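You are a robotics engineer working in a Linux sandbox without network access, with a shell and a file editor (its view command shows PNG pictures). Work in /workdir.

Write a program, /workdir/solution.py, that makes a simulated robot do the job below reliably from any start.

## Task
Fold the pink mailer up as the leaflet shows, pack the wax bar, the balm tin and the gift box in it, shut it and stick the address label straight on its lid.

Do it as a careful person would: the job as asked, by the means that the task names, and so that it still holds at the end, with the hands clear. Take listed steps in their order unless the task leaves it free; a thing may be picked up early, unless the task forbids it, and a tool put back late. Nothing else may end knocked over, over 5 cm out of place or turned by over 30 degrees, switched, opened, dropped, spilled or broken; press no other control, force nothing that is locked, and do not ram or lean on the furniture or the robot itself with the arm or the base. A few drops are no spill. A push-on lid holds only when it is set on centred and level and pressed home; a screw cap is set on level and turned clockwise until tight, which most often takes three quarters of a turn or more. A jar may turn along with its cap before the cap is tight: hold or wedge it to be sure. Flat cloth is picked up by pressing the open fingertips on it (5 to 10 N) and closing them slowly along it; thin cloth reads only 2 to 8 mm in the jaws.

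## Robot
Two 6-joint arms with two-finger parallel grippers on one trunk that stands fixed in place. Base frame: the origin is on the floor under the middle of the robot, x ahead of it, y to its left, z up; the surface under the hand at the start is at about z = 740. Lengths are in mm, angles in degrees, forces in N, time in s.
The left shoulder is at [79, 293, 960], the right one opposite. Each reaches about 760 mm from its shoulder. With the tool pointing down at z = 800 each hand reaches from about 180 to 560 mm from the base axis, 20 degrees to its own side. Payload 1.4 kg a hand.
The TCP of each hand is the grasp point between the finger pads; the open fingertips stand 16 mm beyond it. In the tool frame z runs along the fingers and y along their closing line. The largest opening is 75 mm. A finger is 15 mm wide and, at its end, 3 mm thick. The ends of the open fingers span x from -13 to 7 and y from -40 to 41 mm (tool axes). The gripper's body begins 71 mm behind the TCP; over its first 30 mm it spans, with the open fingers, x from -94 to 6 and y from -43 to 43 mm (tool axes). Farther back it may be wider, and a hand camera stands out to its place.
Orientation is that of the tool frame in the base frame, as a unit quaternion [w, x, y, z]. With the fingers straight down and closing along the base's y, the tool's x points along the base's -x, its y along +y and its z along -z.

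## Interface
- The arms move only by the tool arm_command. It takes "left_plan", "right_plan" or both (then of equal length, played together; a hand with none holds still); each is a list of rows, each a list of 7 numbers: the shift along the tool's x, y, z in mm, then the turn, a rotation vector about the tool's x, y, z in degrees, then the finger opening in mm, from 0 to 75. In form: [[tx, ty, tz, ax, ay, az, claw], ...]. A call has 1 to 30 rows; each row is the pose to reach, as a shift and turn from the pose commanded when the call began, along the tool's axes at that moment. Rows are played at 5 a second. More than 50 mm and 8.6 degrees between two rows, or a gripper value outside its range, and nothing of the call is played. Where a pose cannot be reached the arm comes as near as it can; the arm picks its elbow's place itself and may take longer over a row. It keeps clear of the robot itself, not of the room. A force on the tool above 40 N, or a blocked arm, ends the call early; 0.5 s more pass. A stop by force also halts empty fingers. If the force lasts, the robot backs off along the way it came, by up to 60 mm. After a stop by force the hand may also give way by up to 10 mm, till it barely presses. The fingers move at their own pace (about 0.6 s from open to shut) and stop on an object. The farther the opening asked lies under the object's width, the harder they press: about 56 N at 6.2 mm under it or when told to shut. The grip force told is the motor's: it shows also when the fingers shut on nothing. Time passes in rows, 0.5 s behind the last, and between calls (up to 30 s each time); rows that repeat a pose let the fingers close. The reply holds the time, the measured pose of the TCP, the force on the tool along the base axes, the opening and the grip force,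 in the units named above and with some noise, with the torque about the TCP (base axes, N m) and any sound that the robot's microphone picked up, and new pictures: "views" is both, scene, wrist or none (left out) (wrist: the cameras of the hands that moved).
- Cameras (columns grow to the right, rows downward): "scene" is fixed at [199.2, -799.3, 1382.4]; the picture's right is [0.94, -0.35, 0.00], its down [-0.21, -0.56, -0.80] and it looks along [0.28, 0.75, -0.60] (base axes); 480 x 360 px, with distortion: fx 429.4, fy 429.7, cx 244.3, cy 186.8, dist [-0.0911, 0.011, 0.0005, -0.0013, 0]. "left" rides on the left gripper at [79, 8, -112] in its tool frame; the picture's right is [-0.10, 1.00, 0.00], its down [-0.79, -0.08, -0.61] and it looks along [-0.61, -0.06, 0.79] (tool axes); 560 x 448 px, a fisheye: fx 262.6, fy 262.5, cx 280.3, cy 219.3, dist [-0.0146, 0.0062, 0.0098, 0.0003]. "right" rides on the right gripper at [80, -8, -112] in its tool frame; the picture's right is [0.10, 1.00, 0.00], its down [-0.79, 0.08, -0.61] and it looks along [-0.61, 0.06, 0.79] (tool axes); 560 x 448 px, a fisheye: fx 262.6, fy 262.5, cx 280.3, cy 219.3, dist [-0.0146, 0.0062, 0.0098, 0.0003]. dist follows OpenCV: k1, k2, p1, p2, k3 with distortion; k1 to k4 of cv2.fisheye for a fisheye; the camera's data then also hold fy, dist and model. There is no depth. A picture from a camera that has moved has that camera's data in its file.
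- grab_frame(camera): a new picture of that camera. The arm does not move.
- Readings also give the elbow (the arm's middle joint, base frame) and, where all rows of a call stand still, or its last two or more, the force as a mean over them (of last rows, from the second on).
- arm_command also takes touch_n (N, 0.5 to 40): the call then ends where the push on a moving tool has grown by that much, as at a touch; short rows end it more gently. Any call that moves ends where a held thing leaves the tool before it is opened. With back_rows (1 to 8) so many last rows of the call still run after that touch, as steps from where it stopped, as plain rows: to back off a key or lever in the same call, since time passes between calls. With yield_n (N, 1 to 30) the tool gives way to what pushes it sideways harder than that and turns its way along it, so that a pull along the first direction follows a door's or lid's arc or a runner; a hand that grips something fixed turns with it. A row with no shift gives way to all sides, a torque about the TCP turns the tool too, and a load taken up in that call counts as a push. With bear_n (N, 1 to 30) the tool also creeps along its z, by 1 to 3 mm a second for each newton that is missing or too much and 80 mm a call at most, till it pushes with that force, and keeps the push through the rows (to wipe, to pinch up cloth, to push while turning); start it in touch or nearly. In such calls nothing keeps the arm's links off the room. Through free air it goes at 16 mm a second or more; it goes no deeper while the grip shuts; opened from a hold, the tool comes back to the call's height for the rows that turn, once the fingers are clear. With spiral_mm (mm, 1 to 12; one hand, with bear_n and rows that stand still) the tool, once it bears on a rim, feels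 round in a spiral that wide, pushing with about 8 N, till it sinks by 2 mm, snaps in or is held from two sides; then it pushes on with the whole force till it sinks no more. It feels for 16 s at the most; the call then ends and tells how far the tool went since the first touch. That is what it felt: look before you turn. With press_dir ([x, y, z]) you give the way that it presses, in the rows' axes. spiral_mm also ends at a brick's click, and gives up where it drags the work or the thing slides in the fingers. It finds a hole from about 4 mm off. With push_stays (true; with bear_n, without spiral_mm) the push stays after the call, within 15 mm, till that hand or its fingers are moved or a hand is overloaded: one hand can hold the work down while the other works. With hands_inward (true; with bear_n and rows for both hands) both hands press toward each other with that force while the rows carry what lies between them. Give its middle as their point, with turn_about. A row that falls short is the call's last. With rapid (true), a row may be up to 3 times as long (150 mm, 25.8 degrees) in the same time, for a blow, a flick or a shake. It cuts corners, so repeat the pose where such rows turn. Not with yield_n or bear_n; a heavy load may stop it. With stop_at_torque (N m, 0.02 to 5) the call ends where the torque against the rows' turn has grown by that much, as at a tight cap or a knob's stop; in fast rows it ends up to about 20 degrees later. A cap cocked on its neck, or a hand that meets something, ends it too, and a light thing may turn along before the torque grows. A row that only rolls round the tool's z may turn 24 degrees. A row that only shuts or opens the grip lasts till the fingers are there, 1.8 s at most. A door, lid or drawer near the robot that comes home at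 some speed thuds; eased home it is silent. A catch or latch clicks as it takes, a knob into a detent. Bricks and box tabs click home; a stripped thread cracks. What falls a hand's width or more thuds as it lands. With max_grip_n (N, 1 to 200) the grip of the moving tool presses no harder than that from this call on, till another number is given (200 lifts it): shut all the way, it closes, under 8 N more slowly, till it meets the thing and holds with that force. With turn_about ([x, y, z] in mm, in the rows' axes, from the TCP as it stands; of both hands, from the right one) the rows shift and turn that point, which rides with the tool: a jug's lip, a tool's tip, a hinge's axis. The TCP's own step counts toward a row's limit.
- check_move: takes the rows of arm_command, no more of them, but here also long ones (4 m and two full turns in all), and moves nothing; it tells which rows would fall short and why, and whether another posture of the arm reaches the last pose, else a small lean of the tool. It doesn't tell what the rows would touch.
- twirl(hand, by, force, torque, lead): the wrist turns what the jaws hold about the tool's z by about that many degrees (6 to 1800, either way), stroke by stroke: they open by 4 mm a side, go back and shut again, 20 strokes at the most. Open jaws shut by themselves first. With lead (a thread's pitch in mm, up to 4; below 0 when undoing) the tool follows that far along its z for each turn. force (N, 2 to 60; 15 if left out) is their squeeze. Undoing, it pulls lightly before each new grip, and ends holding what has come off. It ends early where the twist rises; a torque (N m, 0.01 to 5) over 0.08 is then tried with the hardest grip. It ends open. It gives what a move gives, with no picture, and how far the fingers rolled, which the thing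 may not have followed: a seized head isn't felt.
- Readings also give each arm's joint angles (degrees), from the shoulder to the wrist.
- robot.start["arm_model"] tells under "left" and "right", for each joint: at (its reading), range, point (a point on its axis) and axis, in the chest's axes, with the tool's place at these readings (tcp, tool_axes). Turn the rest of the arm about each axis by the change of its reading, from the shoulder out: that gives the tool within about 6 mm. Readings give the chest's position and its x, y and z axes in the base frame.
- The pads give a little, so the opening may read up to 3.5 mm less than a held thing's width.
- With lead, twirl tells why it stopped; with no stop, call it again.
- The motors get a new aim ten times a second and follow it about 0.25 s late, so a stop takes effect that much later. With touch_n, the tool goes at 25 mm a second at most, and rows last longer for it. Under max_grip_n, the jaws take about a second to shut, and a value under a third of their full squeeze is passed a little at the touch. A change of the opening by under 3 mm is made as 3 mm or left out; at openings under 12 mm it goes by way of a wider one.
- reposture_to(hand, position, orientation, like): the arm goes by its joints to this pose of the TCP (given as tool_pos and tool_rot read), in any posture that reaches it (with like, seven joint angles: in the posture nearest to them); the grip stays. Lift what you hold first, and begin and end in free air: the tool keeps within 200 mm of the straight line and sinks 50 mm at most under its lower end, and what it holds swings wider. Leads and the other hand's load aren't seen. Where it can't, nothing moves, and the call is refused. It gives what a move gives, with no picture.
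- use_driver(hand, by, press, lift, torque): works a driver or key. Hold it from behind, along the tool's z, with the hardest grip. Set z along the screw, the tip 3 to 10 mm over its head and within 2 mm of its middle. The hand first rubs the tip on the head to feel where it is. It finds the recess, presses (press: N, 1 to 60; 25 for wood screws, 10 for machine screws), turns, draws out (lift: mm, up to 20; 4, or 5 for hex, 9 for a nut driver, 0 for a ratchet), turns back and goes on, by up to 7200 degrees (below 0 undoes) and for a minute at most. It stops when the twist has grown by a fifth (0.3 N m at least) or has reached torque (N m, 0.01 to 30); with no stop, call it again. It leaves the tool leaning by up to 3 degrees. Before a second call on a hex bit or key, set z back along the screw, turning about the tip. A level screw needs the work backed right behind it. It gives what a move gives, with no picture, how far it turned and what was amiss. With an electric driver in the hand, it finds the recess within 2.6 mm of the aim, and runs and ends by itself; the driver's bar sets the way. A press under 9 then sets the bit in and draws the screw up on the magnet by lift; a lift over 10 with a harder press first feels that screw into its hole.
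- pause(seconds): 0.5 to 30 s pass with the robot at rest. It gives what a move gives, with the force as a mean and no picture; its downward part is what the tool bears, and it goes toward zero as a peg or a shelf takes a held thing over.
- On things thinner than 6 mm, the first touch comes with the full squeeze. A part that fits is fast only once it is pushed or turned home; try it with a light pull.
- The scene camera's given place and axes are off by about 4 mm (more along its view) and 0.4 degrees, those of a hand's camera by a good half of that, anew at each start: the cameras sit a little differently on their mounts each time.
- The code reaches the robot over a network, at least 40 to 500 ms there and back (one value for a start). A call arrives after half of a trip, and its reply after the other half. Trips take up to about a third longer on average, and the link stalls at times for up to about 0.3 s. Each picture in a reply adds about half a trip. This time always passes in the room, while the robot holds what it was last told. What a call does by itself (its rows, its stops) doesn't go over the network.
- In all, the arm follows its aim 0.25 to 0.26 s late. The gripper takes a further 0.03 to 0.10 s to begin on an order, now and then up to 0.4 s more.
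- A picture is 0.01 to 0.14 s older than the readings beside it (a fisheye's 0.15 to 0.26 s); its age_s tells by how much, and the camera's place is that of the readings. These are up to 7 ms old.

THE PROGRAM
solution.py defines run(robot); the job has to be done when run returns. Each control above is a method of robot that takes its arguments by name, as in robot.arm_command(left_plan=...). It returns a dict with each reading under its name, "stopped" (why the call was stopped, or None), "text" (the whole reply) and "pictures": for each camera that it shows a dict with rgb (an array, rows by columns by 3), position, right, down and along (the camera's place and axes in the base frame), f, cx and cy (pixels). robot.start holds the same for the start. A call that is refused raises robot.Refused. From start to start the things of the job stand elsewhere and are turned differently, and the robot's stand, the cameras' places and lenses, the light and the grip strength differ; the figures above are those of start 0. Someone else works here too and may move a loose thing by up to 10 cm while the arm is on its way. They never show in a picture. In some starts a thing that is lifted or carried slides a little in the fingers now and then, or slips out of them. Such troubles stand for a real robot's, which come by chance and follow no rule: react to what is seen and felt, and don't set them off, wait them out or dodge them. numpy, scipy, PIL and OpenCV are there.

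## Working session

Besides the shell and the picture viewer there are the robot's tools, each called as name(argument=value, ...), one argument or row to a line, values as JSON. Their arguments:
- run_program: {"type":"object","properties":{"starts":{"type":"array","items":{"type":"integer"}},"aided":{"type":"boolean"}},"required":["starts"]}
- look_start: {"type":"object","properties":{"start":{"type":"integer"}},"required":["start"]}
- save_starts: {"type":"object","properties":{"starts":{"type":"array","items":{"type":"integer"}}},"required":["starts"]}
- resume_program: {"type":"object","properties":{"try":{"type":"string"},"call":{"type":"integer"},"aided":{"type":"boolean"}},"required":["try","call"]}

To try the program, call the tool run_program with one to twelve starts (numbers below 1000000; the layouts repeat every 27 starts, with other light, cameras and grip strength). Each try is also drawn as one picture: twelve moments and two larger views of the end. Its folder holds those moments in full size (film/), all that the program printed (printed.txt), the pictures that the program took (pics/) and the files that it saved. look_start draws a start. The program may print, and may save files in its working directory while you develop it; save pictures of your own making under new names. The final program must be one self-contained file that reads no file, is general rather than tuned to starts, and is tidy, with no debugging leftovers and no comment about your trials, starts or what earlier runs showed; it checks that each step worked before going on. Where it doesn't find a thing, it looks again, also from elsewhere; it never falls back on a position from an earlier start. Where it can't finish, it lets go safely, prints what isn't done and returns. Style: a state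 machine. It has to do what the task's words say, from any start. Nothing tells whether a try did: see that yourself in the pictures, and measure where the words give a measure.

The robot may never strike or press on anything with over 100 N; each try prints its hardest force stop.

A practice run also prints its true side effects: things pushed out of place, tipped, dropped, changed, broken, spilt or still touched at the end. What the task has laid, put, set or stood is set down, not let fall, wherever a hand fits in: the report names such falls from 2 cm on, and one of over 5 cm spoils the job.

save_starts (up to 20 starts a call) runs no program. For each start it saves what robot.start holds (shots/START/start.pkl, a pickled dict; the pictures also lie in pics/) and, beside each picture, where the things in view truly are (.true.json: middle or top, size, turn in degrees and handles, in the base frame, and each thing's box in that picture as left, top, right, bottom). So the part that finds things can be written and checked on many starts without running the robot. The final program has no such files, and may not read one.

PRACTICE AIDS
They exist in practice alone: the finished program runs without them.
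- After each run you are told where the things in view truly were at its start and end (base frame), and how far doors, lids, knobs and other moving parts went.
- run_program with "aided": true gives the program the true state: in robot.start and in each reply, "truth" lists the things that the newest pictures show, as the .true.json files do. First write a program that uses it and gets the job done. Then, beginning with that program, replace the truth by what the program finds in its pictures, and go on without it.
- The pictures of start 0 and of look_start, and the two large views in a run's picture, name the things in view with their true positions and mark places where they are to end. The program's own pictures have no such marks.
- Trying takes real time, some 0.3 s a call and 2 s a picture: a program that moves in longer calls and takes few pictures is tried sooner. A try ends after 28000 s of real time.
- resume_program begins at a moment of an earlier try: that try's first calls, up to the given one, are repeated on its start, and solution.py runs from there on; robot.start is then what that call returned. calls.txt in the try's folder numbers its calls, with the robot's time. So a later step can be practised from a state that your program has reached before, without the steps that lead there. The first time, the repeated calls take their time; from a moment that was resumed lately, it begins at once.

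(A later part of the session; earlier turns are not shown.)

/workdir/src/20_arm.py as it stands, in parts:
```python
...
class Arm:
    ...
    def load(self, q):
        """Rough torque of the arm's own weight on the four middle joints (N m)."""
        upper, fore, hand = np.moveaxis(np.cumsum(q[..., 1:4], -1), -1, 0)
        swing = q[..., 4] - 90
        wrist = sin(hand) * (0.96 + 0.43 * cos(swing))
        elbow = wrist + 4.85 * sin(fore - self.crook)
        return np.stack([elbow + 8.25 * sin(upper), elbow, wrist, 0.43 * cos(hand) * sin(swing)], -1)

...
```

```bash
cd /workdir && cat src/45_plan.py src/60_fold.py exp/e9.py dev/devlib.py
```

```text
class Careful(Hands):
    """Chooses among ways by how clear they keep of the room, the mailer and the other arm."""

    AMPLE = 12.0

    def __init__(self, robot):
        super().__init__(robot)
        self.box = None         # the mailer's frame
        self.angles = {}        # its folds
        self.things = {}        # placed solids of what else is on the table

    def other(self, arm):
        return self.left if arm is self.right else self.right

    def leeway(self, arm, stops, beat=-np.inf):
        """The least room (mm) at any of the stops; the search ends once it is down to `beat`."""
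        other, least = self.other(arm), self.AMPLE
        for margin in arm.margin([stop.tool for stop in stops]):
            least = min(least, 3 * (margin - 3))
        partner = arm_solids(other, other.goal, other.opening)
        opening, angles = arm.opening, dict(self.angles)
        for stop in stops:
            if least <= beat:
                break
            opening = opening if stop.opening is None else stop.opening
            angles.update(stop.angles)
            solids, boards = arm_solids(arm, stop.tool, opening), mailer_solids(self.box, angles)
            fingers = {name: solids.pop(name) for name in list(solids) if name.startswith(("tip", "finger"))}
            standing = {name: board for name, board in boards.items()
                        if name not in stop.angles and apply(board[1], board[0].middle)[2] > TABLE_Z + 5}
            least = gap({**solids, **fingers}, {**partner, **PLATFORM}, least + 8)[0] - 8
            least = gap(solids, {**boards, **TABLE, **self.things}, least)[0]
            least = gap(fingers, {**standing, **self.things}, least - 6)[0] + 6
        return least

    def roomiest(self, arm, way, *choices):
        """The choices, preferred ones first, for which way(*choice) leaves the most room."""
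        best, most = None, -np.inf
        for choice in itertools.product(*choices):
            room = self.leeway(arm, way(*choice), most + 1)
            if room > most + 1:
                best, most = choice, room
        log('roomiest', best, most)
        if most < -5:
            raise Trouble(f"there is no room for the {arm.name} hand")
        return best

    def reach(self, arm, tool, opening=None):
        """Bring a free hand to a pose, by a detour where the direct way is tight."""
        opening = arm.opening if opening is None else opening

        def corners(rise, back, out):
            aside = shift(-back, arm.side * out, rise)
            return [self.reachable(arm, aside @ end) for end in (arm.goal, tool) if rise or back or out] + [tool]

        def way(*detour):
            qs = [arm.wanted, *arm.motor_angles(np.array(corners(*detour)))]
            return [Stop(arm.true_pose(a + (b - a) * part), opening) for a, b in zip(qs, qs[1:])
                    for part in steps(0, 1, 1 / (np.abs((b - a) / [4, 5, 6, 8, 10, 15]).max() + 1e-6))]

        for corner in corners(*self.roomiest(arm, way, (0, 60, 130), (0, 60), (0, 80))):
            self.swing({arm: corner}, {arm: opening})

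    def reachable(self, arm, tool, about=TIP, margin=8.0):
        """The pose, with the fingers swung away from the shoulder as far as the reach asks."""
        point = apply(tool, about)
        axis = unit(np.cross(point - arm.base, Z))
        options = np.array([turn(axis, angle, point) @ tool for angle in range(0, 60, 2)])
        return options[np.argmax(np.minimum(arm.margin(options), margin))]


# ---------------------------------------------------------------- folding

TOE = np.array([-6.0, 0.0, 15.2])       # the fingertip's corner on its slanted side
CREASE_TORQUE = 1.2                     # N mm for each mm of a crease that is being folded


def springs_back_to(angle):
    return 0.65 * max(angle - 12.5, 0)


class Folder(Base):

    def hand(self, *where, **how):
        """A hand's pose, given in the mailer's frame."""
        return self.box @ hand_pose(*where, **how)

    def along(self, *direction):
        return self.box[:3, :3] @ direction

    def on_panel(self, name, angle, radius, across):
        """A point on a panel's outer face at some fold, the way out from the crease, and the way it folds."""
        _, point, axis, _ = PANELS[name]
        at = panel_poses(self.box, {**self.angles, name: angle})[name]
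        out = np.cross(Z, axis)
        return apply(at, point + across * np.abs(axis) + radius * out - CARD / 2 * Z), at[:3, :3] @ out, at[:3, 2]

    def pushing(self, name, angle, radius, across, attitude, opening=None, edgewise=0.0, effort=1.0):
        """The stop at which a hand holds a panel at an angle, against its crease."""
        point, out, onward = self.on_panel(name, angle, radius, across)
        _, _, axis, outline = PANELS[name]
        force = effort * CREASE_TORQUE * np.ptp(outline @ axis) * min(angle / 12.5, 1) / radius
        return Stop(pose(point, self.box[:3, :3]) @ attitude, opening, force * onward - edgewise * out, {name: angle})

    def pin(self, arm, x, y, yaw, pitch, force=22.0):
        """Hold the mailer down with the open fingertips."""
        tool = self.hand((x, arm.side * y, CARD + 7 * sin(pitch)), -arm.side * yaw, pitch)
        self.reach(arm, shift(z=80) @ tool, 56)
        self.move(arm, tool)
        self.press(arm, -force * Z)

    def unpin(self, *arms, rise=90.0):
        self.together({arm: [Stop(arm.tool), shift(z=8) @ arm.tool] for arm in arms}, stride=3)
        self.together({arm: [shift(z=rise) @ arm.goal] for arm in arms})

    def drag(self, target):
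        """Slide the flat blank with the fingertips of both hands."""
        holds = {arm: hand_pose((30, arm.side * 80, CARD + 2), -arm.side * 45, 25) for arm in self.arms}
        self.swing({arm: shift(z=50) @ self.box @ hold for arm, hold in holds.items()}, dict.fromkeys(holds, 0))
        self.together({arm: [self.box @ hold] for arm, hold in holds.items()})
        ways = {}
        for arm, hold in holds.items():
            push = 2.5 * unit((target @ hold - self.box @ hold)[:3, 3]) - 5 * Z
            ways[arm] = [Stop(arm.goal, push=-5 * Z)] * 2 + [Stop(arm.goal, push=push), Stop(target @ hold, push=push)]
        self.together(ways, stride=8, twist=2)
        left, right = [apply(arm.tool, TIP) for arm in self.arms]
        self.box = on_table(*(left + right)[:2] / 2, atan2(*(left - right)[1::-1]) - 90) @ shift(-30)
        self.unpin(*self.arms)

    def scoop(self, arm, name, across, yaw, length, force):
        """Raise a flat flap's edge on one corner of a fingertip, and slip the other corner in under it.

        Gives the function for further stops of this finger under the flap.
        """
        side = np.sign(np.cross(Z, PANELS[name][2]) @ turn(Z, yaw)[:3, 1])

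        def stop(angle, radius, twist, pitch, lean, edgewise=0.0, opening=60, effort=1.0, down=0.0):
            attitude = hand_pose((0, 0, 0), yaw + side * twist, pitch, -side * lean, TOE + side * opening / 2 * Y)
            result = self.pushing(name, angle, radius, across, attitude, opening, edgewise, effort)
            result.push -= down * Z
            return result

        beside = stop(0, length + 8, -8, 0, 6)
        self.reach(arm, shift(z=40) @ beside.tool, beside.opening)
        self.move(arm, beside, stride=15)
        self.move(arm, stop(0, length + 8, -8, 0, 6, down=2), stop(0, length - 1, -8, 0, 6, 2, down=2),
                  *[stop(0, length - 1, -8, 0, 6, force, down=2)] * 2, stride=3)
        self.note('edge')
        lift = atan2(7.5, length)
        self.move(arm, stop(0.7 * lift, length, -8, 25, 6, force), stop(lift, length, -8, 35, 35, force),
                  stop(lift, length, 8, 35, 35, force), stride=4, twist=4)
        self.note('under')
        return stop

    def raise_front(self, arm):
        stop = self.scoop(arm, "front", arm.side * 45, -arm.side * 90, WALL, 6)
        self.move(arm, stop(20, 65, 8, 38, 38, 6), stop(35, 62, 4, 40, 38, 4), stop(50, 58, 0, 42, 35, 2),
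                  stop(70, 52, 0, 45, 25, 0, 30), *[stop(angle, 50, 0, 45, 10, 0, 20) for angle in (90, 110, 125, 140)],
                  stride=6)
        self.note('over')
        self.insist(arm, self.on_panel("front", 140, 0, 0)[2], 9)
        self.call("pause", seconds=4)
        self.note('insisted')
        self.move(arm, *[stop(angle, 50, 0, 45, 10, 0, 20, 0) for angle in (120, 95, 72)], stride=10)
        self.angles["front"] = springs_back_to(140)
        self.move(arm, shift(z=45) @ arm.goal)
        self.note('front up')

    def sweep(self, arm, name, across, length, peak):
        """Fold in an ear or a wing that stands free in the air, with the inner face of a finger."""
        parent = inverse(self.box) @ panel_poses(self.box, self.angles)[PANELS[name][0]]
        tilt = atan2(parent[2, 0], parent[0, 0])

        def stop(pitch, wedge, angle, radius, opening, effort=1.0):
            corner = (6 * np.sign(pitch - tilt), arm.side * opening / 2, 15.2)
            attitude = pose(axes=parent[:3, :3]) @ hand_pose((0, 0, 0), 0, pitch - tilt, -arm.side * wedge, corner)
            result = self.pushing(name, angle, radius, across, attitude, opening, 0, effort)
            result.angles = {name: max(angle, 0)}
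            return result

        def way(pitch, wedge):
            return [stop(pitch, wedge, -10, length + 6, 24, 0), stop(pitch, wedge, -10, length - 6, 24, 0),
                    stop(pitch, wedge, 10, length - 9, 24), stop(pitch, wedge, 35, length - 13, 24),
                    *[stop(pitch, np.interp(angle, (35, 95), (wedge, 5)), angle, length - 15, 24)
                      for angle in steps(35, peak, 20)]]

        pitch, wedge = self.roomiest(arm, way, (20, 10, 30, 0, 40), (50, 40))
        stops = way(pitch, wedge)
        self.reach(arm, pose(self.along(0, arm.side * 15, 10)) @ stops[0].tool, 24)
        self.move(arm, *stops, stride=8)
        self.note('swept')
        self.insist(arm, self.on_panel(name, peak, 0, 0)[2], 5)
        self.note('insisted')
        rest = springs_back_to(peak)
        self.move(arm, *[stop(pitch, 10, angle, length - 15, 40, 0) for angle in steps(peak, rest - 12, 20)], stride=12)
        self.angles[name] = rest
        self.move(arm, Stop(arm.goal @ shift(z=-50), angles={name: rest}))
        self.note(name)

    def fold_flat_ear(self, arm):
        name = arm.name + " back ear"
        stop = self.scoop(arm, name, 82, 0, 51.7, 4.5)
        self.move(arm, stop(22, 51.5, 8, 35, 38, 4), stop(38, 49, 4, 35, 38, 3), stop(55, 44, 0, 35, 32, 1),
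                  stop(75, 38, 0, 25, 20, 0, 30), *[stop(angle, 36, 0, 20, 10, 0, 20) for angle in (95, 115, 135)],
                  stride=6)
        self.note('over')
        self.insist(arm, self.on_panel(name, 135, 0, 0)[2], 5)
        self.note('insisted')
        self.move(arm, *[stop(angle, 36, 0, 20, 10, 0, 30, 0) for angle in (115, 90, 62)], stride=10)
        self.angles[name] = springs_back_to(130)
        self.note(name)

    def heave_back(self, arm, angle, pitch=54.0):
        """Take a folded back ear by its faces, and turn the back wall up with it."""
        name, first = arm.name + " back ear", self.angles.get("back", 0.0)
        end = hand_pose((24, arm.side * EAR_AT, 30), 0, pitch + 90 - angle)

        def stop(wall, opening=None, down=0.0):
            return Stop(self.box @ turn(-Y, wall - 90, PANELS["back"][1]) @ end, opening, -down * Z, {"back": wall, name: 90})

        grasp = stop(first, 36).tool
        self.move(arm, Stop(grasp @ shift(z=-45), 36), grasp)
        self.grip(arm, 0, max_grip_n=200)
        self.note('gripped')
        self.move(arm, *[stop(wall, 0, 5) for wall in steps(first, angle, 5)], twist=4)
        self.angles.update({"back": angle})
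        self.note('heaved')
        return stop
class Job(Aided,Folder): pass
def experiment(j):
    L,R=j.arms
    if not DRY:
        j.things={}; j.drag(on_table(400,j.box[1,3],0)); log(j.box[:2,3],heading(j.box)); j.observe(L,R)
    j.swing({R:j.hand((-60,-150,120),45,20)})
    j.pin(L,45,60,90,45); j.observe(L); mark(j,'pinned')
    j.raise_front(R); j.observe(R,L); mark(j,'front')
    j.sweep(R,'right front ear',-85,51.7,135); j.observe(R,L); mark(j,'fr')
    j.fold_flat_ear(R); j.unpin(L); j.reach(L,j.hand((-20,170,110),-70,20),75); j.observe(L); mark(j,'ear')
    for top in (48,71):
        stop=j.heave_back(R,top); j.observe(L); rest=springs_back_to(top)
        j.move(R,*[stop(w,0,3) for w in steps(top,rest,10)]); j.grip(R,36); j.angles['back']=rest; j.move(R,R.goal@shift(z=-50)); j.observe(R,L)
    mark(j,'back')
    j.pin(R,5,95,0,20); j.sweep(L,'left front ear',-85,51.7,135);  j.observe(L,R); j.sweep(L,'left back ear',85,51.7,135);  j.observe(L,R); mark(j,'ears')
# ---- development only
import pickle, base64, zlib, time, traceback, json
np.set_printoptions(precision=1,suppress=True,linewidth=220)
_LOG=open('log.txt','w')
def log(*a):
    print(*[round(float(x),2) if isinstance(x,(float,np.floating)) else x for x in a],file=_LOG,flush=True)
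NAMES={'front wall':'front','back wall':'back','lid':'lid','tuck flap':'tuck'}
for _s in('left','right'):
    for _a,_b in(('front ear',)*2,('back ear',)*2,('lid wing','wing'),('outer wall','outer'),('wall top','top'),('inner wall','inner')): NAMES[f'{_s} {_a}']=f'{_s} {_b}'
class Rec:
    def __init__(s,robot,n=0):
        s.r=robot; s.start=robot.start; s.Refused=robot.Refused; s.n=n; s.truth={}; s.ang={}; s.job=None; s.fresh=[]; s.take(robot.start); s.pics=[]
    def take(s,r):
        s.fresh=[]
        for t in r.get('truth',[]):
            s.truth[t['name']]=t; k=NAMES.get(t['name'][12:])
            if k: s.ang[k]=t['now']; s.fresh.append(k)
    def __getattr__(s,n):
        def f(**kw):
            try: r=getattr(s.r,n)(**kw)
            finally: s.n+=1
            s.take(r)
            for l in r['text'].split('\n'):
                if not l.startswith(('clock','left_','right_','chest','taken')) and 'joints allow' not in l: log('  !',s.n,l)
            for c,p in r['pictures'].items():
                j=s.job
                s.pics.append(dict(n=s.n,cam=c,pic=p,truth=dict(s.truth),ang=dict(s.ang),fresh=s.fresh,state=j and pickle.dumps(state_of(j))))
            return r
        return f
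def state_of(j):
    d={k:v for k,v in j.__dict__.items() if k not in('robot','left','right','arms','reply')}
    d['_arms']=[dict(a.__dict__) for a in j.arms]; return d
def mark(j,name):
    pickle.dump((j.robot.n,state_of(j),j.robot.truth,j.robot.ang),open(f'state_{name}.pkl','wb')); log('== mark',name,j.robot.n,'t',j.reply.get('clock'))
def short(k): return ''.join(w[0].upper() for w in k.split()) if ' ' in k else k
def show(j,tag='',pic=None):
    r=j.robot
    for c in (pic or '').split(): r.grab_frame(camera=c)
    m=r.truth.get('pink mailer',{}); B=inverse(j.box)
    log(f'[{r.n}]',tag,m.get('centre'),m.get('yaw',-90)+90,m.get('tilt'),' '.join(f'{short(k)}={r.ang[k]:.0f}' for k in PANELS if k in r.fresh and abs(r.ang[k])>.5),
        '|',*[x for a in j.arms if moved(a) for x in (a.name[0],apply(B@a.tool,TIP),apply(B@a.tool,TIP)-apply(B@a.goal,TIP),'F',B[:3,:3]@a.force,f'w{a.width}')])
def run(robot):
    t0=time.time()
    if RESUME:
        n,st,truth,ang=pickle.loads(zlib.decompress(base64.b64decode(RESUME))); rec=Rec(robot,n); rec.truth={**truth,**rec.truth}; rec.ang={**ang,**rec.ang}
        j=Job.__new__(Job); j.arms=[Arm.__new__(Arm),Arm.__new__(Arm)]; j.left,j.right=j.arms
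        for a,d in zip(j.arms,st.pop('_arms')): a.__dict__.update(d)
        j.__dict__.update(st); j.robot=rec; j.reply=robot.start
    else:
        rec=Rec(robot); j=Job(rec)
    rec.job=j
    try: experiment(j)
    except Exception: log("".join(l for l in traceback.format_exc().splitlines(True) if "~~" not in l and "^^" not in l)); print("CRASH")
    log('real',time.time()-t0,'cpu',time.process_time(),'pics',len(rec.pics))
    pickle.dump(rec.pics,open('pics.pkl','wb'))
_LAST={}; DRY=0
def moved(a):
    p=np.r_[apply(a.tool,TIP),a.aim[:3,3],a.width]; m=np.abs(p-_LAST.get(a.name,0)).max()>1.5
    if m: _LAST[a.name]=p
    return m
class Aided:
    """truth in place of the tracker"""
    verbose=1
    def observe(j,*arms,tag=''):
        r=j.robot; seen={}
        for a in arms:
            j.look(a); seen.update({k:t for n,t in r.truth.items() for k in [NAMES.get(n[12:])] if k in r.fresh})
        if not arms: seen={k:t for n,t in r.truth.items() for k in [NAMES.get(n[12:])] if k in r.fresh}
        j.angles.update({k:t['now'] for k,t in seen.items()})
        if not hasattr(j,'gauge'): j.gauge=j.box0@inverse(true_box({NAMES[n[12:]]:t for n,t in j.true0.items() if n[12:] in NAMES},{}))
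        if len(seen)>2: j.box=j.gauge@true_box(seen,j.angles)
        log(f'[{r.n}] seen',tag,j.box[:2,3],heading(j.box),' '.join(f'{short(k)}={j.angles[k]:.0f}' for k in PANELS if k in seen and abs(j.angles[k])>.5))
    def note(j,tag=''):
        tag=I(tag) if isinstance(tag,tuple) and not isinstance(tag[0],str) else tag
        r=j.robot; B=inverse(j.box); last=_LAST.setdefault('ang',{}); ch=[k for k in PANELS if k in r.fresh and abs(r.ang[k]-last.get(k,0))>1]; last.update({k:r.ang[k] for k in ch})
        m=r.truth.get('pink mailer',{}); m=(m.get('centre'),m.get('yaw',-90)+90,m.get('tilt'))
        log(f'[{r.n}]',tag,*(m if m!=_LAST.get('m') else ()),' '.join(f'{short(k)}={r.ang[k]:.0f}' for k in ch),'|',
            *[x for a in j.arms if moved(a) for x in (a.name[0],I(apply(B@a.tool,TIP)),I(apply(B@a.tool,TIP)-apply(B@a.goal,TIP)),'F'+I(B[:3,:3]@a.force),f'w{a.width:.0f}')]); _LAST['m']=m
def I(v): return '('+','.join(str(int(round(x))) for x in v)+')'
def true_box(seen,angles):
    P=panel_poses(pose(),angles); a=[];b=[]
    for k,t in seen.items():
        _,p,ax,o=PANELS[k]; p=p.copy()
        if 'ear' in k: p[0]=89*np.sign(o[0,0])
        if 'wing' in k: p[0]=175
        a.append(apply(P[k],p)[:2]); b.append(t['pivot'][:2])
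    a,b=np.array(a)@[1,1j],np.array(b)@[1,1j]; w=np.sum((b-b.mean())*np.conj(a-a.mean())); w/=abs(w); c=b.mean()-w*a.mean()
    return on_table(c.real,c.imag,np.angle(w,deg=True))
```

```bash
cd /workdir && cat src/50_job.py dev/dry.py dev/lib.py dev/last.sh dev/build.py exp/e6.py; cat runs/025_start13/log.txt | tail -70; ls runs/025_start13
```

```text
# ---------------------------------------------------------------- the job

class Base(Careful):

    def rest_pose(self, arm):
        return hand_pose((330, arm.side * 400, 930), arm.side * 10, 10)

    def find_mailer(self):
        views = [View(self.robot.start["pictures"]["scene"])]
        for arm in sorted(self.arms, key=lambda arm: arm.side * arm.reading[1, 3]):
            self.reposture(arm, hand_pose((310, arm.side * 170, 950), -arm.side * 35, 5))
        views += [self.look(arm) for arm in self.arms]
        self.box, share = find_blank(views)
        log('blank', self.box[:3, 3], heading(self.box), share)

    def calibrate(self):
        sights, mounts = [], {}
        for arm, other in (self.arms, self.arms[::-1]):
            views = []
            for i, (x, y, z, yaw, pitch, lean) in enumerate([
                    (-40, 130, 130, -30, 0, 0), (-80, 20, 110, 15, 20, -20), (-30, -20, 70, -45, 5, 10),
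                    (60, 30, 120, -110, 25, 20), (130, 90, 80, -130, 0, 25), (40, 60, 60, -60, 35, -5),
                    (-100, 60, 70, -20, -10, -10), (10, 150, 70, -85, 15, 0)]):
                s = arm.side
                tool = hand_pose(self.box[:3, 3] + (x, s * y, z), s * yaw, pitch, s * lean)
                tool = self.reachable(arm, tool)
                self.swing({arm: tool, other: self.rest_pose(other)}, {arm: 0 if i % 3 == 2 else 75})
                view = self.look(arm)
                views.append(view)
                fit = camera_over_blank(view, self.box)
                if fit:
                    sights.append((view, *fit))
            arm.mount = arm.mount @ nudge(np.mean([difference(arm.mount, view.told_mount) for view in views], 0))
            mounts[arm] = mount_from_fingers(arm, views)
            self.move(arm, shift(z=70) @ arm.goal)
        self.box, misfit = calibrate_arms(self.arms, sights, mounts, self.box)
        log('calibrated', len(sights), misfit, self.box[:3, 3], heading(self.box))
        for arm in self.arms:
            log(arm.errors, mounts[arm])

# dry.py exp.py [x y yaw]...: kinematic run with clearances
exec(open('/workdir/dev/lib.py').read())
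class Aided:
    def observe(j,*a,**k): j.note('seen '+k.get('tag',''))
    def note(j,tag=''):
        w=j.worst
        if w and (VERB or any(v[0]<LIM[k] for k,v in w.items())): print(f'{str(tag):16s}','; '.join(f'{k} {v[0]:.0f} '+'/'.join(map(str,v[1:])) for k,v in w.items() if v[0]<LIM[k]))
        j.worst={}
    def check(j,angles=(),tag=''):
        S={a:arm_solids(a,a.goal,a.opening) for a in j.arms}; M=mailer_solids(j.box,j.angles)
        def up(k,v):
            if v[0]<j.worst.get(k,(99,))[0]: j.worst[k]=(*v,tag)
        up('hands',gap(*S.values()))
        for a,s in S.items():
            n=a.name[0]; q=a.wanted; e=np.r_[np.minimum(q-a.limits[:,0],a.limits[:,1]-q),q[2]-a.crook-14]; up('joint',(e.min(),n,e.argmin()))
            up('room',(*gap({k:v for k,v in s.items() if 'tip' not in k},{**PLATFORM,**TABLE,**j.things}),n))
            up('card',(*gap({k:v for k,v in s.items() if 'tip' not in k and 'finger' not in k},M),n))
            up('finger',(*gap({k:v for k,v in s.items() if 'tip' in k or 'finger' in k},{k:v for k,v in M.items() if k not in angles and k not in j.touch.get(a,()) and v[1][2,2]<.999}),n))
    def together(j,ways,stride=20.,twist=5.,**o):
        for i,stops in enumerate(zip(*ways.values())):
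            stops=[s if isinstance(s,Stop) else Stop(s) for s in stops]; st=[(a.goal,a.opening) for a in ways]; a0=dict(j.angles); an={k:v for s in stops for k,v in s.angles.items()}
            for a,s in zip(ways,stops): j.touch[a]=list(s.angles)
            n=max(max(np.linalg.norm(d[:3])/20,np.linalg.norm(d[3:])/10,1) for (g,_),s in zip(st,stops) for d in [difference(g,s.tool)])
            for p in steps(0,1,1/n):
                for a,s,(g,w) in zip(ways,stops,st):
                    a.q=a.wanted=a.motor_angles(between(g,s.tool,p)); a.width=a.opening=w if s.opening is None else w+(s.opening-w)*p; a.push=np.array(s.push,float)
                for k,v in an.items(): j.angles[k]=a0.get(k,0)+(v-a0.get(k,0))*p
                j.check(an,f'{i}')
    def drive(j,plans,openings=None,pushes=None,**o):
        for a,w in (openings or {}).items(): a.width=a.opening=np.atleast_1d(w)[-1]
        for i in range(max([len(r) for r in plans.values()],default=0))[::-3][::-1]:
            for a,r in plans.items(): a.q=a.wanted=r[i]; j.touch[a]=()
            j.check(tag='swing')
    def roomiest(j,arm,way,*ch):
        try: b=super().roomiest(arm,way,*ch)
        except Trouble:
            for c in list(itertools.product(*ch))[:12]: print('   ',c,why(j,arm,way(*c)))
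            raise
        w=why(j,arm,way(*b)); nm=way.__qualname__.split('.')[1]
        if (w and w[0][0]<8) or (nm!='reach' and b!=tuple(c[0] for c in ch)): print('   ',nm,b,w)
        return b
    def call(j,*a,**k): return dict(text='',stopped=None)
    def reposture(j,a,t): a.q=a.wanted=a.motor_angles(t)
def mark(j,n): j.note('mark '+n)
def show(j,tag='',pic=None): j.note(tag)
Arm.learn_friction=lambda *a:None
LIM=dict(hands=15,joint=8,room=10,card=8,finger=3); VERB=0; DRY=1; log=lambda *a:None
exec(open(sys.argv[1]).read())
v=[float(x) for x in sys.argv[2:]] or [400,-40,0]
for x,y,yaw in np.reshape(v,(-1,3)):
    print('=====',x,y,yaw)
    n,st,truth,ang=pickle.load(open('/workdir/runs/018_start13/state_cal.pkl','rb')); st=load_state(pickle.dumps(st))
    j=Job.__new__(Job); j.__dict__.update(st); j.left,j.right=j.arms; j.box=on_table(x,y,yaw); j.worst={}; j.touch={}
    j.things={'feeder':(block((-30,200),(-370,-250),(0,75)),j.box),'items':(block((-100,200),(275,350),(0,23)),j.box)}
    for a in j.arms: a.strain*=0
    try: experiment(j); j.note('end')
    except Trouble as e: print(e)
import glob,pickle,sys
exec(''.join(open(f).read() for f in sorted(glob.glob('/workdir/src/*.py'))))
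np.set_printoptions(precision=1,suppress=True,linewidth=200)
log=print
def load_state(b):
    st=pickle.loads(b); arms=[Arm.__new__(Arm),Arm.__new__(Arm)]
    for a,d in zip(arms,st.pop('_arms')): a.__dict__.update(d)
    st['arms']=arms; return st
def pics(run): return pickle.load(open(glob.glob(f'/workdir/runs/{run}*/pics.pkl')[0],'rb'))
def view_of(p):
    st=load_state(p['state']); v=View(p['pic'])
    if p['cam']!='scene':
        a=st['arms'][p['cam']=='right']; v.pose=a.tool@a.true_mount; v.arm=a; v.opening=a.width; v.q=a.q; v.slack=a.slack
    return v,st
def draw_solids(im,v,solids,col,s=1):
    for n,(so,at) in solids.items():
        p=apply(at,so.points); k=apply(inverse(v.pose),p)[:,2]>5
        if k.sum()<3: continue
        h=cv2.convexHull(((v.project(p[k])+.5)*s-.5).astype(np.float32)); cv2.polylines(im,[np.round(h).astype(np.int32)],True,col,1,cv2.LINE_AA)
def bright(v,s=1,g=.6): return cv2.resize((255*(v.rgb/255)**g).astype(np.uint8),None,fx=s,fy=s,interpolation=cv2.INTER_CUBIC)
def save(ims,cols=3,f='/workdir/v/a.png'):
    h=max(i.shape[0] for i in ims); w=max(i.shape[1] for i in ims); W=np.zeros((h*-(-len(ims)//cols),w*min(cols,len(ims)),3),np.uint8)
    for k,i in enumerate(ims): W[h*(k//cols):h*(k//cols)+i.shape[0],w*(k%cols):w*(k%cols)+i.shape[1]]=i
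    cv2.imwrite(f,W[...,::-1])
def why(j,arm,stops):
    an=dict(j.angles); op=arm.opening; o=j.other(arm); out=[]
    for i,s in enumerate(stops):
        an.update(s.angles); op=op if s.opening is None else s.opening; S=arm_solids(arm,s.tool,op); M=mailer_solids(j.box,an); F={k:S.pop(k) for k in list(S) if k[:3] in('tip','fin')}
        q=arm.motor_angles(s.tool); e=np.r_[np.minimum(q-arm.limits[:,0],arm.limits[:,1]-q),q[2]-arm.crook-14]
        g1=gap({**S,**F},{**{'o '+k:v for k,v in arm_solids(o,o.goal,o.opening).items()},**PLATFORM}); g2=gap(S,{**M,**TABLE,**j.things}); g3=gap(F,{**{k:v for k,v in M.items() if k not in s.angles and apply(v[1],v[0].middle)[2]>745},**j.things})
        out+=[(round(3*(e.min()-3)),'joint',int(e.argmin()),i),(round(g1[0]-8),*g1[1:],i),(round(g2[0]),*g2[1:],i),(round(g3[0]+6),*g3[1:],i)]
    seen={}
    for x in sorted(out,key=lambda x:x[0]): seen.setdefault(x[1:3],x)
    return [x for x in seen.values() if x[0]<12][:3]
#!/bin/bash
# last.sh [npics cols scale]
d=$(ls -d /workdir/runs/* | tail -1); grep -v "^roomiest.* 1[12]\.[0-9]*$" $d/log.txt | cut -c1-230
[ -n "$1" ] && python3 /workdir/dev/mont.py /workdir/v/a.png ${2:-3} ${3:-1} $(ls $d/pics/*.png | tail -$1)
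#!/usr/bin/env python3
# build.py experiment.py [run mark]
import sys,glob,base64,zlib,pickle
src=''.join(open(f).read() for f in sorted(glob.glob('/workdir/src/*.py')))
res=None
if len(sys.argv)>2:
    b=open(glob.glob(f'/workdir/runs/{sys.argv[2]}*/state_{sys.argv[3]}.pkl')[0],'rb').read(); res=base64.b64encode(zlib.compress(b)).decode(); print('resume at call',pickle.loads(b)[0])
open('/workdir/solution.py','w').write(src+open('/workdir/dev/devlib.py').read()+f'RESUME={res!r}\n'+open(sys.argv[1]).read())
compile(open('/workdir/solution.py').read(),'solution.py','exec')
Job=Base
def experiment(j):
    j.find_mailer(); j.calibrate(); L,R=j.arms
    c=j.box[:3,3]
    j.swing({a:j.reachable(a,hand_pose(c+(70,a.side*330,130),0,10)) for a in j.arms},{L:75,R:75})
    for a in j.arms: j.look(a)
    j.swing({a:j.rest_pose(a) for a in j.arms}); j.box0=j.box; j.true0=dict(j.robot.truth); mark(j,'cal')
[401.4 -29.9] -0.74
[49] seen  [396.3 -26.8] -5.66 
roomiest (0, 0, 0) 12.0
[54] seen  [396.  -26.8] -5.74 
== mark pinned 54 t 114.7
roomiest (0, 0, 0) 12.0
[57] edge [395.0, -31.0, 741.0] -6.0 0  | l (44,60,7) (-2,-1,-1) F(1,0,24) w55 r (-91,-57,3) (1,-2,0) F(-6,0,0) w61
[58] under [396.0, -31.0, 741.0] -5.0 0 front=6 | r (-92,-51,21) (3,-5,-1) F(-7,-1,3) w61
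[59] over [400.0, -33.0, 741.0] -3.0 0 front=139 LFE=-7 RFE=-7 | l (45,58,7) (0,-2,-1) F(0,-2,23) w56 r (-6,-49,39) (3,1,6) F(-5,-2,9) w19
[61] insisted front=141 LFE=-13 RFE=-13 | r (-5,-49,37) (4,1,5) F(-6,-2,8) w19
[63] front up front=80 LFE=-1 RFE=-1 | r (-64,-51,90) (-1,-1,-1) F(0,1,0) w19
[65] seen  [401.1 -29.3] -2.72 front=80 LFE=-1 RFE=-1
== mark front 65 t 146.3
roomiest (20, 50) 12.0
roomiest (0, 0, 80) 11.59
[69] swept front=73 RFE=140 | r (-31,-50,37) (-3,4,0) F(-1,-2,1) w24
[69] insisted  |
[71] right front ear front=72 RFE=72 | r (-37,-85,84) (-1,0,0) F(0,-1,-2) w40
[73] seen  [401.  -29.3] -2.81 front=72 LFE=-1 RFE=72
== mark fr 73 t 169.8
roomiest (0, 0, 0) 12.0
[76] edge  | r (71,-112,3) (-1,0,0) F(1,-5,3) w61
[77] under RBE=10 | r (79,-113,22) (-2,1,1) F(1,-5,0) w61
[78] over RBE=142 | r (79,-51,28) (2,4,1) F(-1,-2,1) w20
[78] insisted  |
[79] right back ear RBE=73 | r (77,-93,33) (0,0,-1) F(2,1,-1) w30
roomiest (0, 0, 0) 12.0
[83] seen  [401.  -29.2] -2.76 LFE=-1 RFE=72 RBE=73
== mark ear 83 t 200.4
[85] gripped [399.0, -37.0, 742.0] -2.0 0 RBE=90 | l (-21,172,110) (-1,2,0) F(1,0,0) w74 r (86,-91,32) (1,-1,-2) F(-1,0,3) w2
[86] heaved [394.0, -37.0, 741.0] -3.0 0 back=47 | r (49,-93,45) (-2,-3,0) F(-2,-1,9) w2
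[87] seen  [395.9 -33.3] -3.07 back=47 LFE=-1 RFE=72 RBE=91
[92] seen  [402.1 -34.6] -3.5 front=72 LFE=-1 RFE=72 RBE=73
[94] gripped [397.0, -36.0, 759.0] -3.0 18 back=18 RBE=89 RO=2 | r (70,-86,42) (0,4,0) F(0,1,5) w2
[95] heaved [395.0, -36.0, 741.0] -3.0 0 back=48 RBE=90 RO=1 | r (35,-86,45) (0,4,5) F(-4,-1,11) w2
[96] seen  [396.3 -32.2] -3.02 back=48 LFE=-1 RFE=72 RBE=90 RO=1
[101] seen  [406.6 -32.1] -3.25 front=72 LFE=-1 RFE=72 RBE=73 RO=1
== mark back 101 t 238.2
roomiest (0, 0, 0) 12.0
roomiest (20, 50) 12.0
roomiest (0, 0, 80) 12.0
[108] swept [397.0, -35.0, 741.0] -3.0 0 back=20 LFE=136 RBE=73 | l (-35,47,41) (-2,-7,1) F(0,2,2) w24 r (4,-94,4) (-1,1,-1) F(1,-1,24) w55
[108] insisted  |
[110] left front ear LFE=70 | l (-42,86,89) (0,-1,0) F(1,0,-1) w40
[112] seen  [398.6 -31.5] -3.1 front=72 back=20 LFE=70 RFE=72 RBE=73
roomiest (20, 50) 12.0
roomiest (0, 0, 80) 12.0
[116] swept back=17 LBE=137 | l (82,47,42) (3,-6,2) F(-1,2,2) w24
[116] insisted  |
[118] left back ear LBE=70 | l (62,94,95) (2,0,1) F(2,-1,0) w40
[120] seen  [398.7 -31.6] -3.23 front=72 back=17 LFE=70 LBE=70 RFE=72 RBE=73
== mark ears 120 t 287.3
real 242.8 cpu 4.05 pics 18
calls.txt
film
film.png
log.txt
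pics
pics.pkl
printed.txt
solution.py
state_back.pkl
state_ear.pkl
state_ears.pkl
state_fr.pkl
state_front.pkl
state_pinned.pkl
```

View /workdir/start0/pics/000_scene.png

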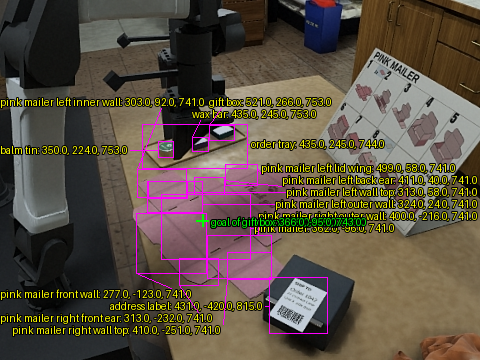

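View /workdir/runs/025_start13/film.png

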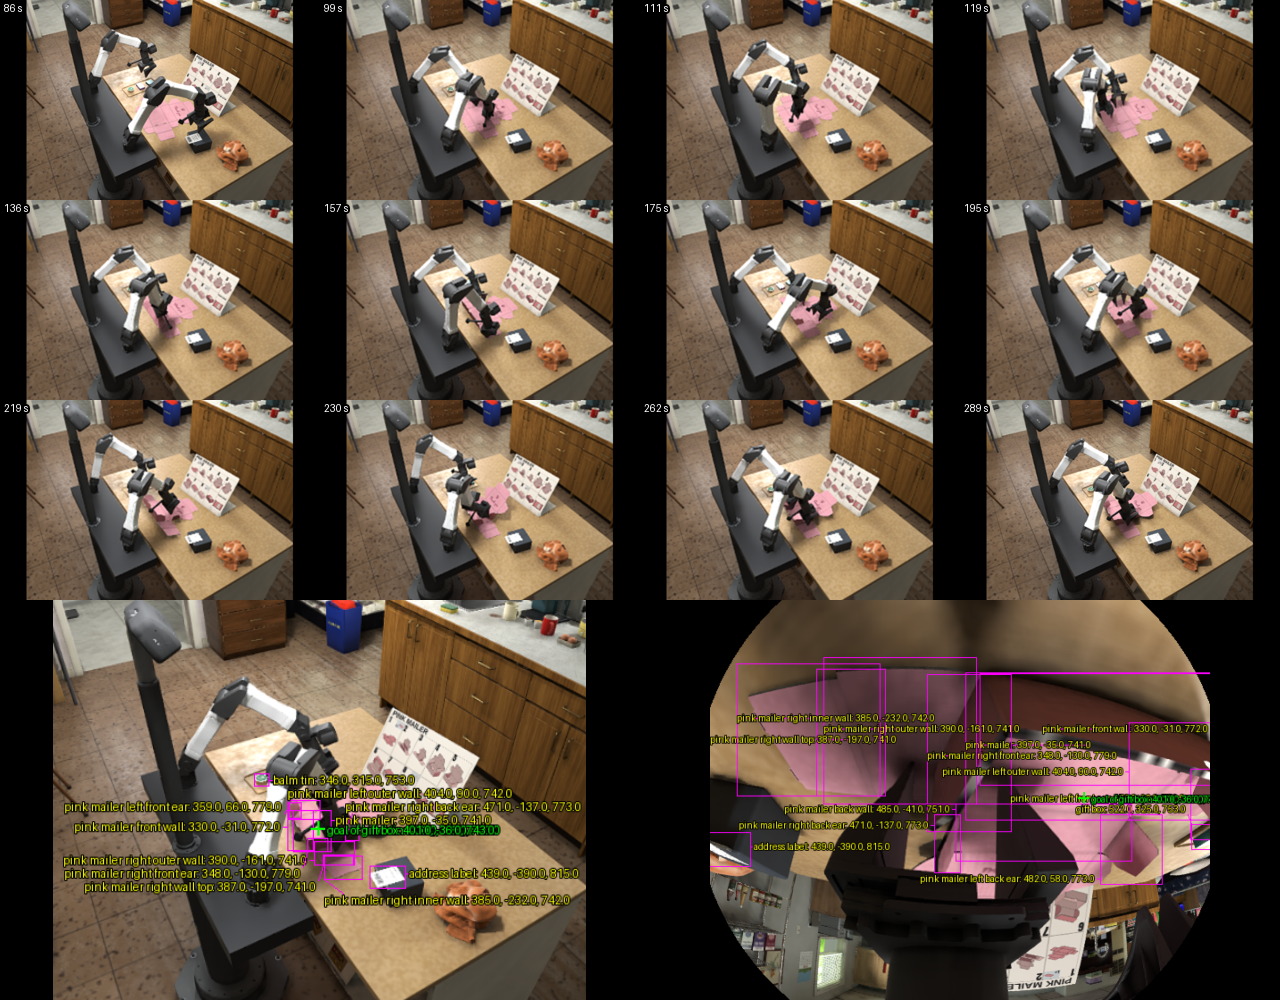

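```bash
cd /workdir && python3 - <<'E'
import pickle
n,st,truth,ang=pickle.load(open('runs/025_start13/state_ears.pkl','rb'))
for k,t in truth.items(): print(t)
E
```

```text
{'name': 'pink mailer', 'centre': [397.0, -35.0, 741.0], 'size': [186.0, 113.0, 3.0], 'yaw': -93.0, 'tilt': 0, 'foot_top_z': [740.0, 743.0]}
{'name': 'wax bar', 'centre': [434.0, 320.0, 753.0], 'size': [75.0, 45.0, 18.0], 'yaw': -90.0, 'tilt': 0, 'foot_top_z': [744.0, 762.0]}
{'name': 'pink mailer inside', 'top': [401.0, -36.0, 743.0], 'size': [142.0, 86.0], 'yaw': -93.0}
{'name': 'balm tin', 'centre': [346.0, 315.0, 753.0], 'size': [52.0, 52.0, 19.0], 'yaw': -79.0, 'tilt': 0, 'foot_top_z': [744.0, 763.0]}
{'name': 'gift box', 'centre': [522.0, 325.0, 753.0], 'size': [52.0, 52.0, 18.0], 'yaw': -83.0, 'tilt': 0, 'foot_top_z': [744.0, 762.0]}
{'name': 'address label', 'centre': [439.0, -390.0, 815.0], 'size': [60.0, 90.0, 0.0], 'yaw': -100.0, 'tilt': 0, 'foot_top_z': [814.0, 816.0]}
{'name': 'pink mailer left inner wall', 'centre': [409.0, 161.0, 742.0], 'handles': [[410.0, 186.0, 742.0]], 'moves': 'turns', 'axis': [1.0, -0.06, 0.0], 'pivot': [407.0, 129.0, 741.0], 'now': 0.0, 'shut_open': [90.0, 0.0]}
{'name': 'pink mailer left wall top', 'centre': [407.0, 126.0, 741.0], 'moves': 'turns', 'axis': [1.0, -0.06, 0.0], 'pivot': [406.0, 123.0, 741.0], 'now': 0.0, 'shut_open': [90.0, 0.0]}
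{'name': 'pink mailer left front ear', 'centre': [359.0, 66.0, 779.0], 'handles': [[378.0, 71.0, 781.0]], 'moves': 'turns', 'axis': [0.32, -0.02, -0.95], 'pivot': [335.0, 58.0, 773.0], 'now': 69.9, 'shut_open': [90.0, 0.0]}
{'name': 'order tray', 'centre': [434.0, 320.0, 744.0], 'size': [130.0, 280.0, 9.0], 'yaw': -87.0, 'tilt': 0, 'foot_top_z': [740.0, 749.0]}
{'name': 'pink mailer left outer wall', 'centre': [404.0, 90.0, 742.0], 'moves': 'turns', 'axis': [1.0, -0.06, 0.0], 'pivot': [403.0, 58.0, 742.0], 'now': -0.0, 'shut_open': [90.0, 0.0]}
{'name': 'label feeder', 'centre': [476.0, -396.0, 777.0], 'size': [120.0, 118.0, 75.0], 'yaw': -100.0, 'tilt': 0, 'foot_top_z': [740.0, 815.0]}
{'name': 'pink mailer left back ear', 'centre': [482.0, 58.0, 773.0], 'handles': [[474.0, 65.0, 789.0]], 'moves': 'turns', 'axis': [0.96, -0.06, 0.29], 'pivot': [491.0, 49.0, 751.0], 'now': 70.5, 'shut_open': [90.0, 0.0]}
{'name': 'pink mailer right inner wall', 'centre': [385.0, -232.0, 742.0], 'handles': [[384.0, -256.0, 742.0]], 'moves': 'turns', 'axis': [-1.0, 0.06, 0.0], 'pivot': [387.0, -200.0, 741.0], 'now': -0.0, 'shut_open': [90.0, 0.0]}
{'name': 'pink mailer front wall', 'centre': [330.0, -31.0, 772.0], 'moves': 'turns', 'axis': [0.06, 1.0, 0.0], 'pivot': [341.0, -32.0, 741.0], 'now': 71.6, 'shut_open': [90.0, 0.0]}
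{'name': 'pink mailer right wall top', 'centre': [387.0, -197.0, 741.0], 'moves': 'turns', 'axis': [-1.0, 0.06, 0.0], 'pivot': [388.0, -193.0, 741.0], 'now': 0.1, 'shut_open': [90.0, 0.0]}
{'name': 'pink mailer right front ear', 'centre': [348.0, -130.0, 779.0], 'handles': [[366.0, -138.0, 781.0]], 'moves': 'turns', 'axis': [-0.32, 0.02, 0.95], 'pivot': [325.0, -121.0, 773.0], 'now': 71.6, 'shut_open': [90.0, 0.0]}
{'name': 'pink mailer right outer wall', 'centre': [390.0, -161.0, 741.0], 'moves': 'turns', 'axis': [-1.0, 0.06, 0.0], 'pivot': [391.0, -128.0, 741.0], 'now': -0.0, 'shut_open': [90.0, 0.0]}
{'name': 'pink mailer right back ear', 'centre': [471.0, -137.0, 773.0], 'handles': [[461.0, -142.0, 790.0]], 'moves': 'turns', 'axis': [-0.96, 0.06, -0.29], 'pivot': [480.0, -130.0, 751.0], 'now': 72.9, 'shut_open': [90.0, 0.0]}
{'name': 'pink mailer back wall', 'centre': [485.0, -41.0, 751.0], 'moves': 'turns', 'axis': [-0.06, -1.0, 0.0], 'pivot': [453.0, -39.0, 741.0], 'now': 16.6, 'shut_open': [90.0, 0.0]}
{'name': 'pink mailer left lid wing', 'centre': [575.0, 60.0, 776.0], 'handles': [[587.0, 84.0, 779.0]], 'moves': 'turns', 'axis': [0.96, -0.06, 0.29], 'pivot': [571.0, 36.0, 775.0], 'now': -0.0, 'shut_open': [90.0, 0.0]}
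{'name': 'pink mailer lid', 'centre': [568.0, -46.0, 776.0], 'moves': 'turns', 'axis': [-0.06, -1.0, 0.0], 'pivot': [516.0, -42.0, 760.0], 'now': 0.2, 'shut_open': [90.0, 0.0]}
{'name': 'pink mailer tuck flap', 'centre': [636.0, -85.0, 741.0], 'handles': [[657.0, -89.0, 741.0]], 'moves': 'turns', 'axis': [-0.18, -0.98, 0.0], 'pivot': [608.0, -80.0, 741.0], 'now': -0.0, 'shut_open': [90.0, 0.0]}
{'name': 'pink mailer right lid wing', 'centre': [562.0, -151.0, 775.0], 'handles': [[571.0, -176.0, 779.0]], 'moves': 'turns', 'axis': [-0.96, 0.06, -0.29], 'pivot': [562.0, -127.0, 775.0], 'now': 0.1, 'shut_open': [90.0, 0.0]}
```

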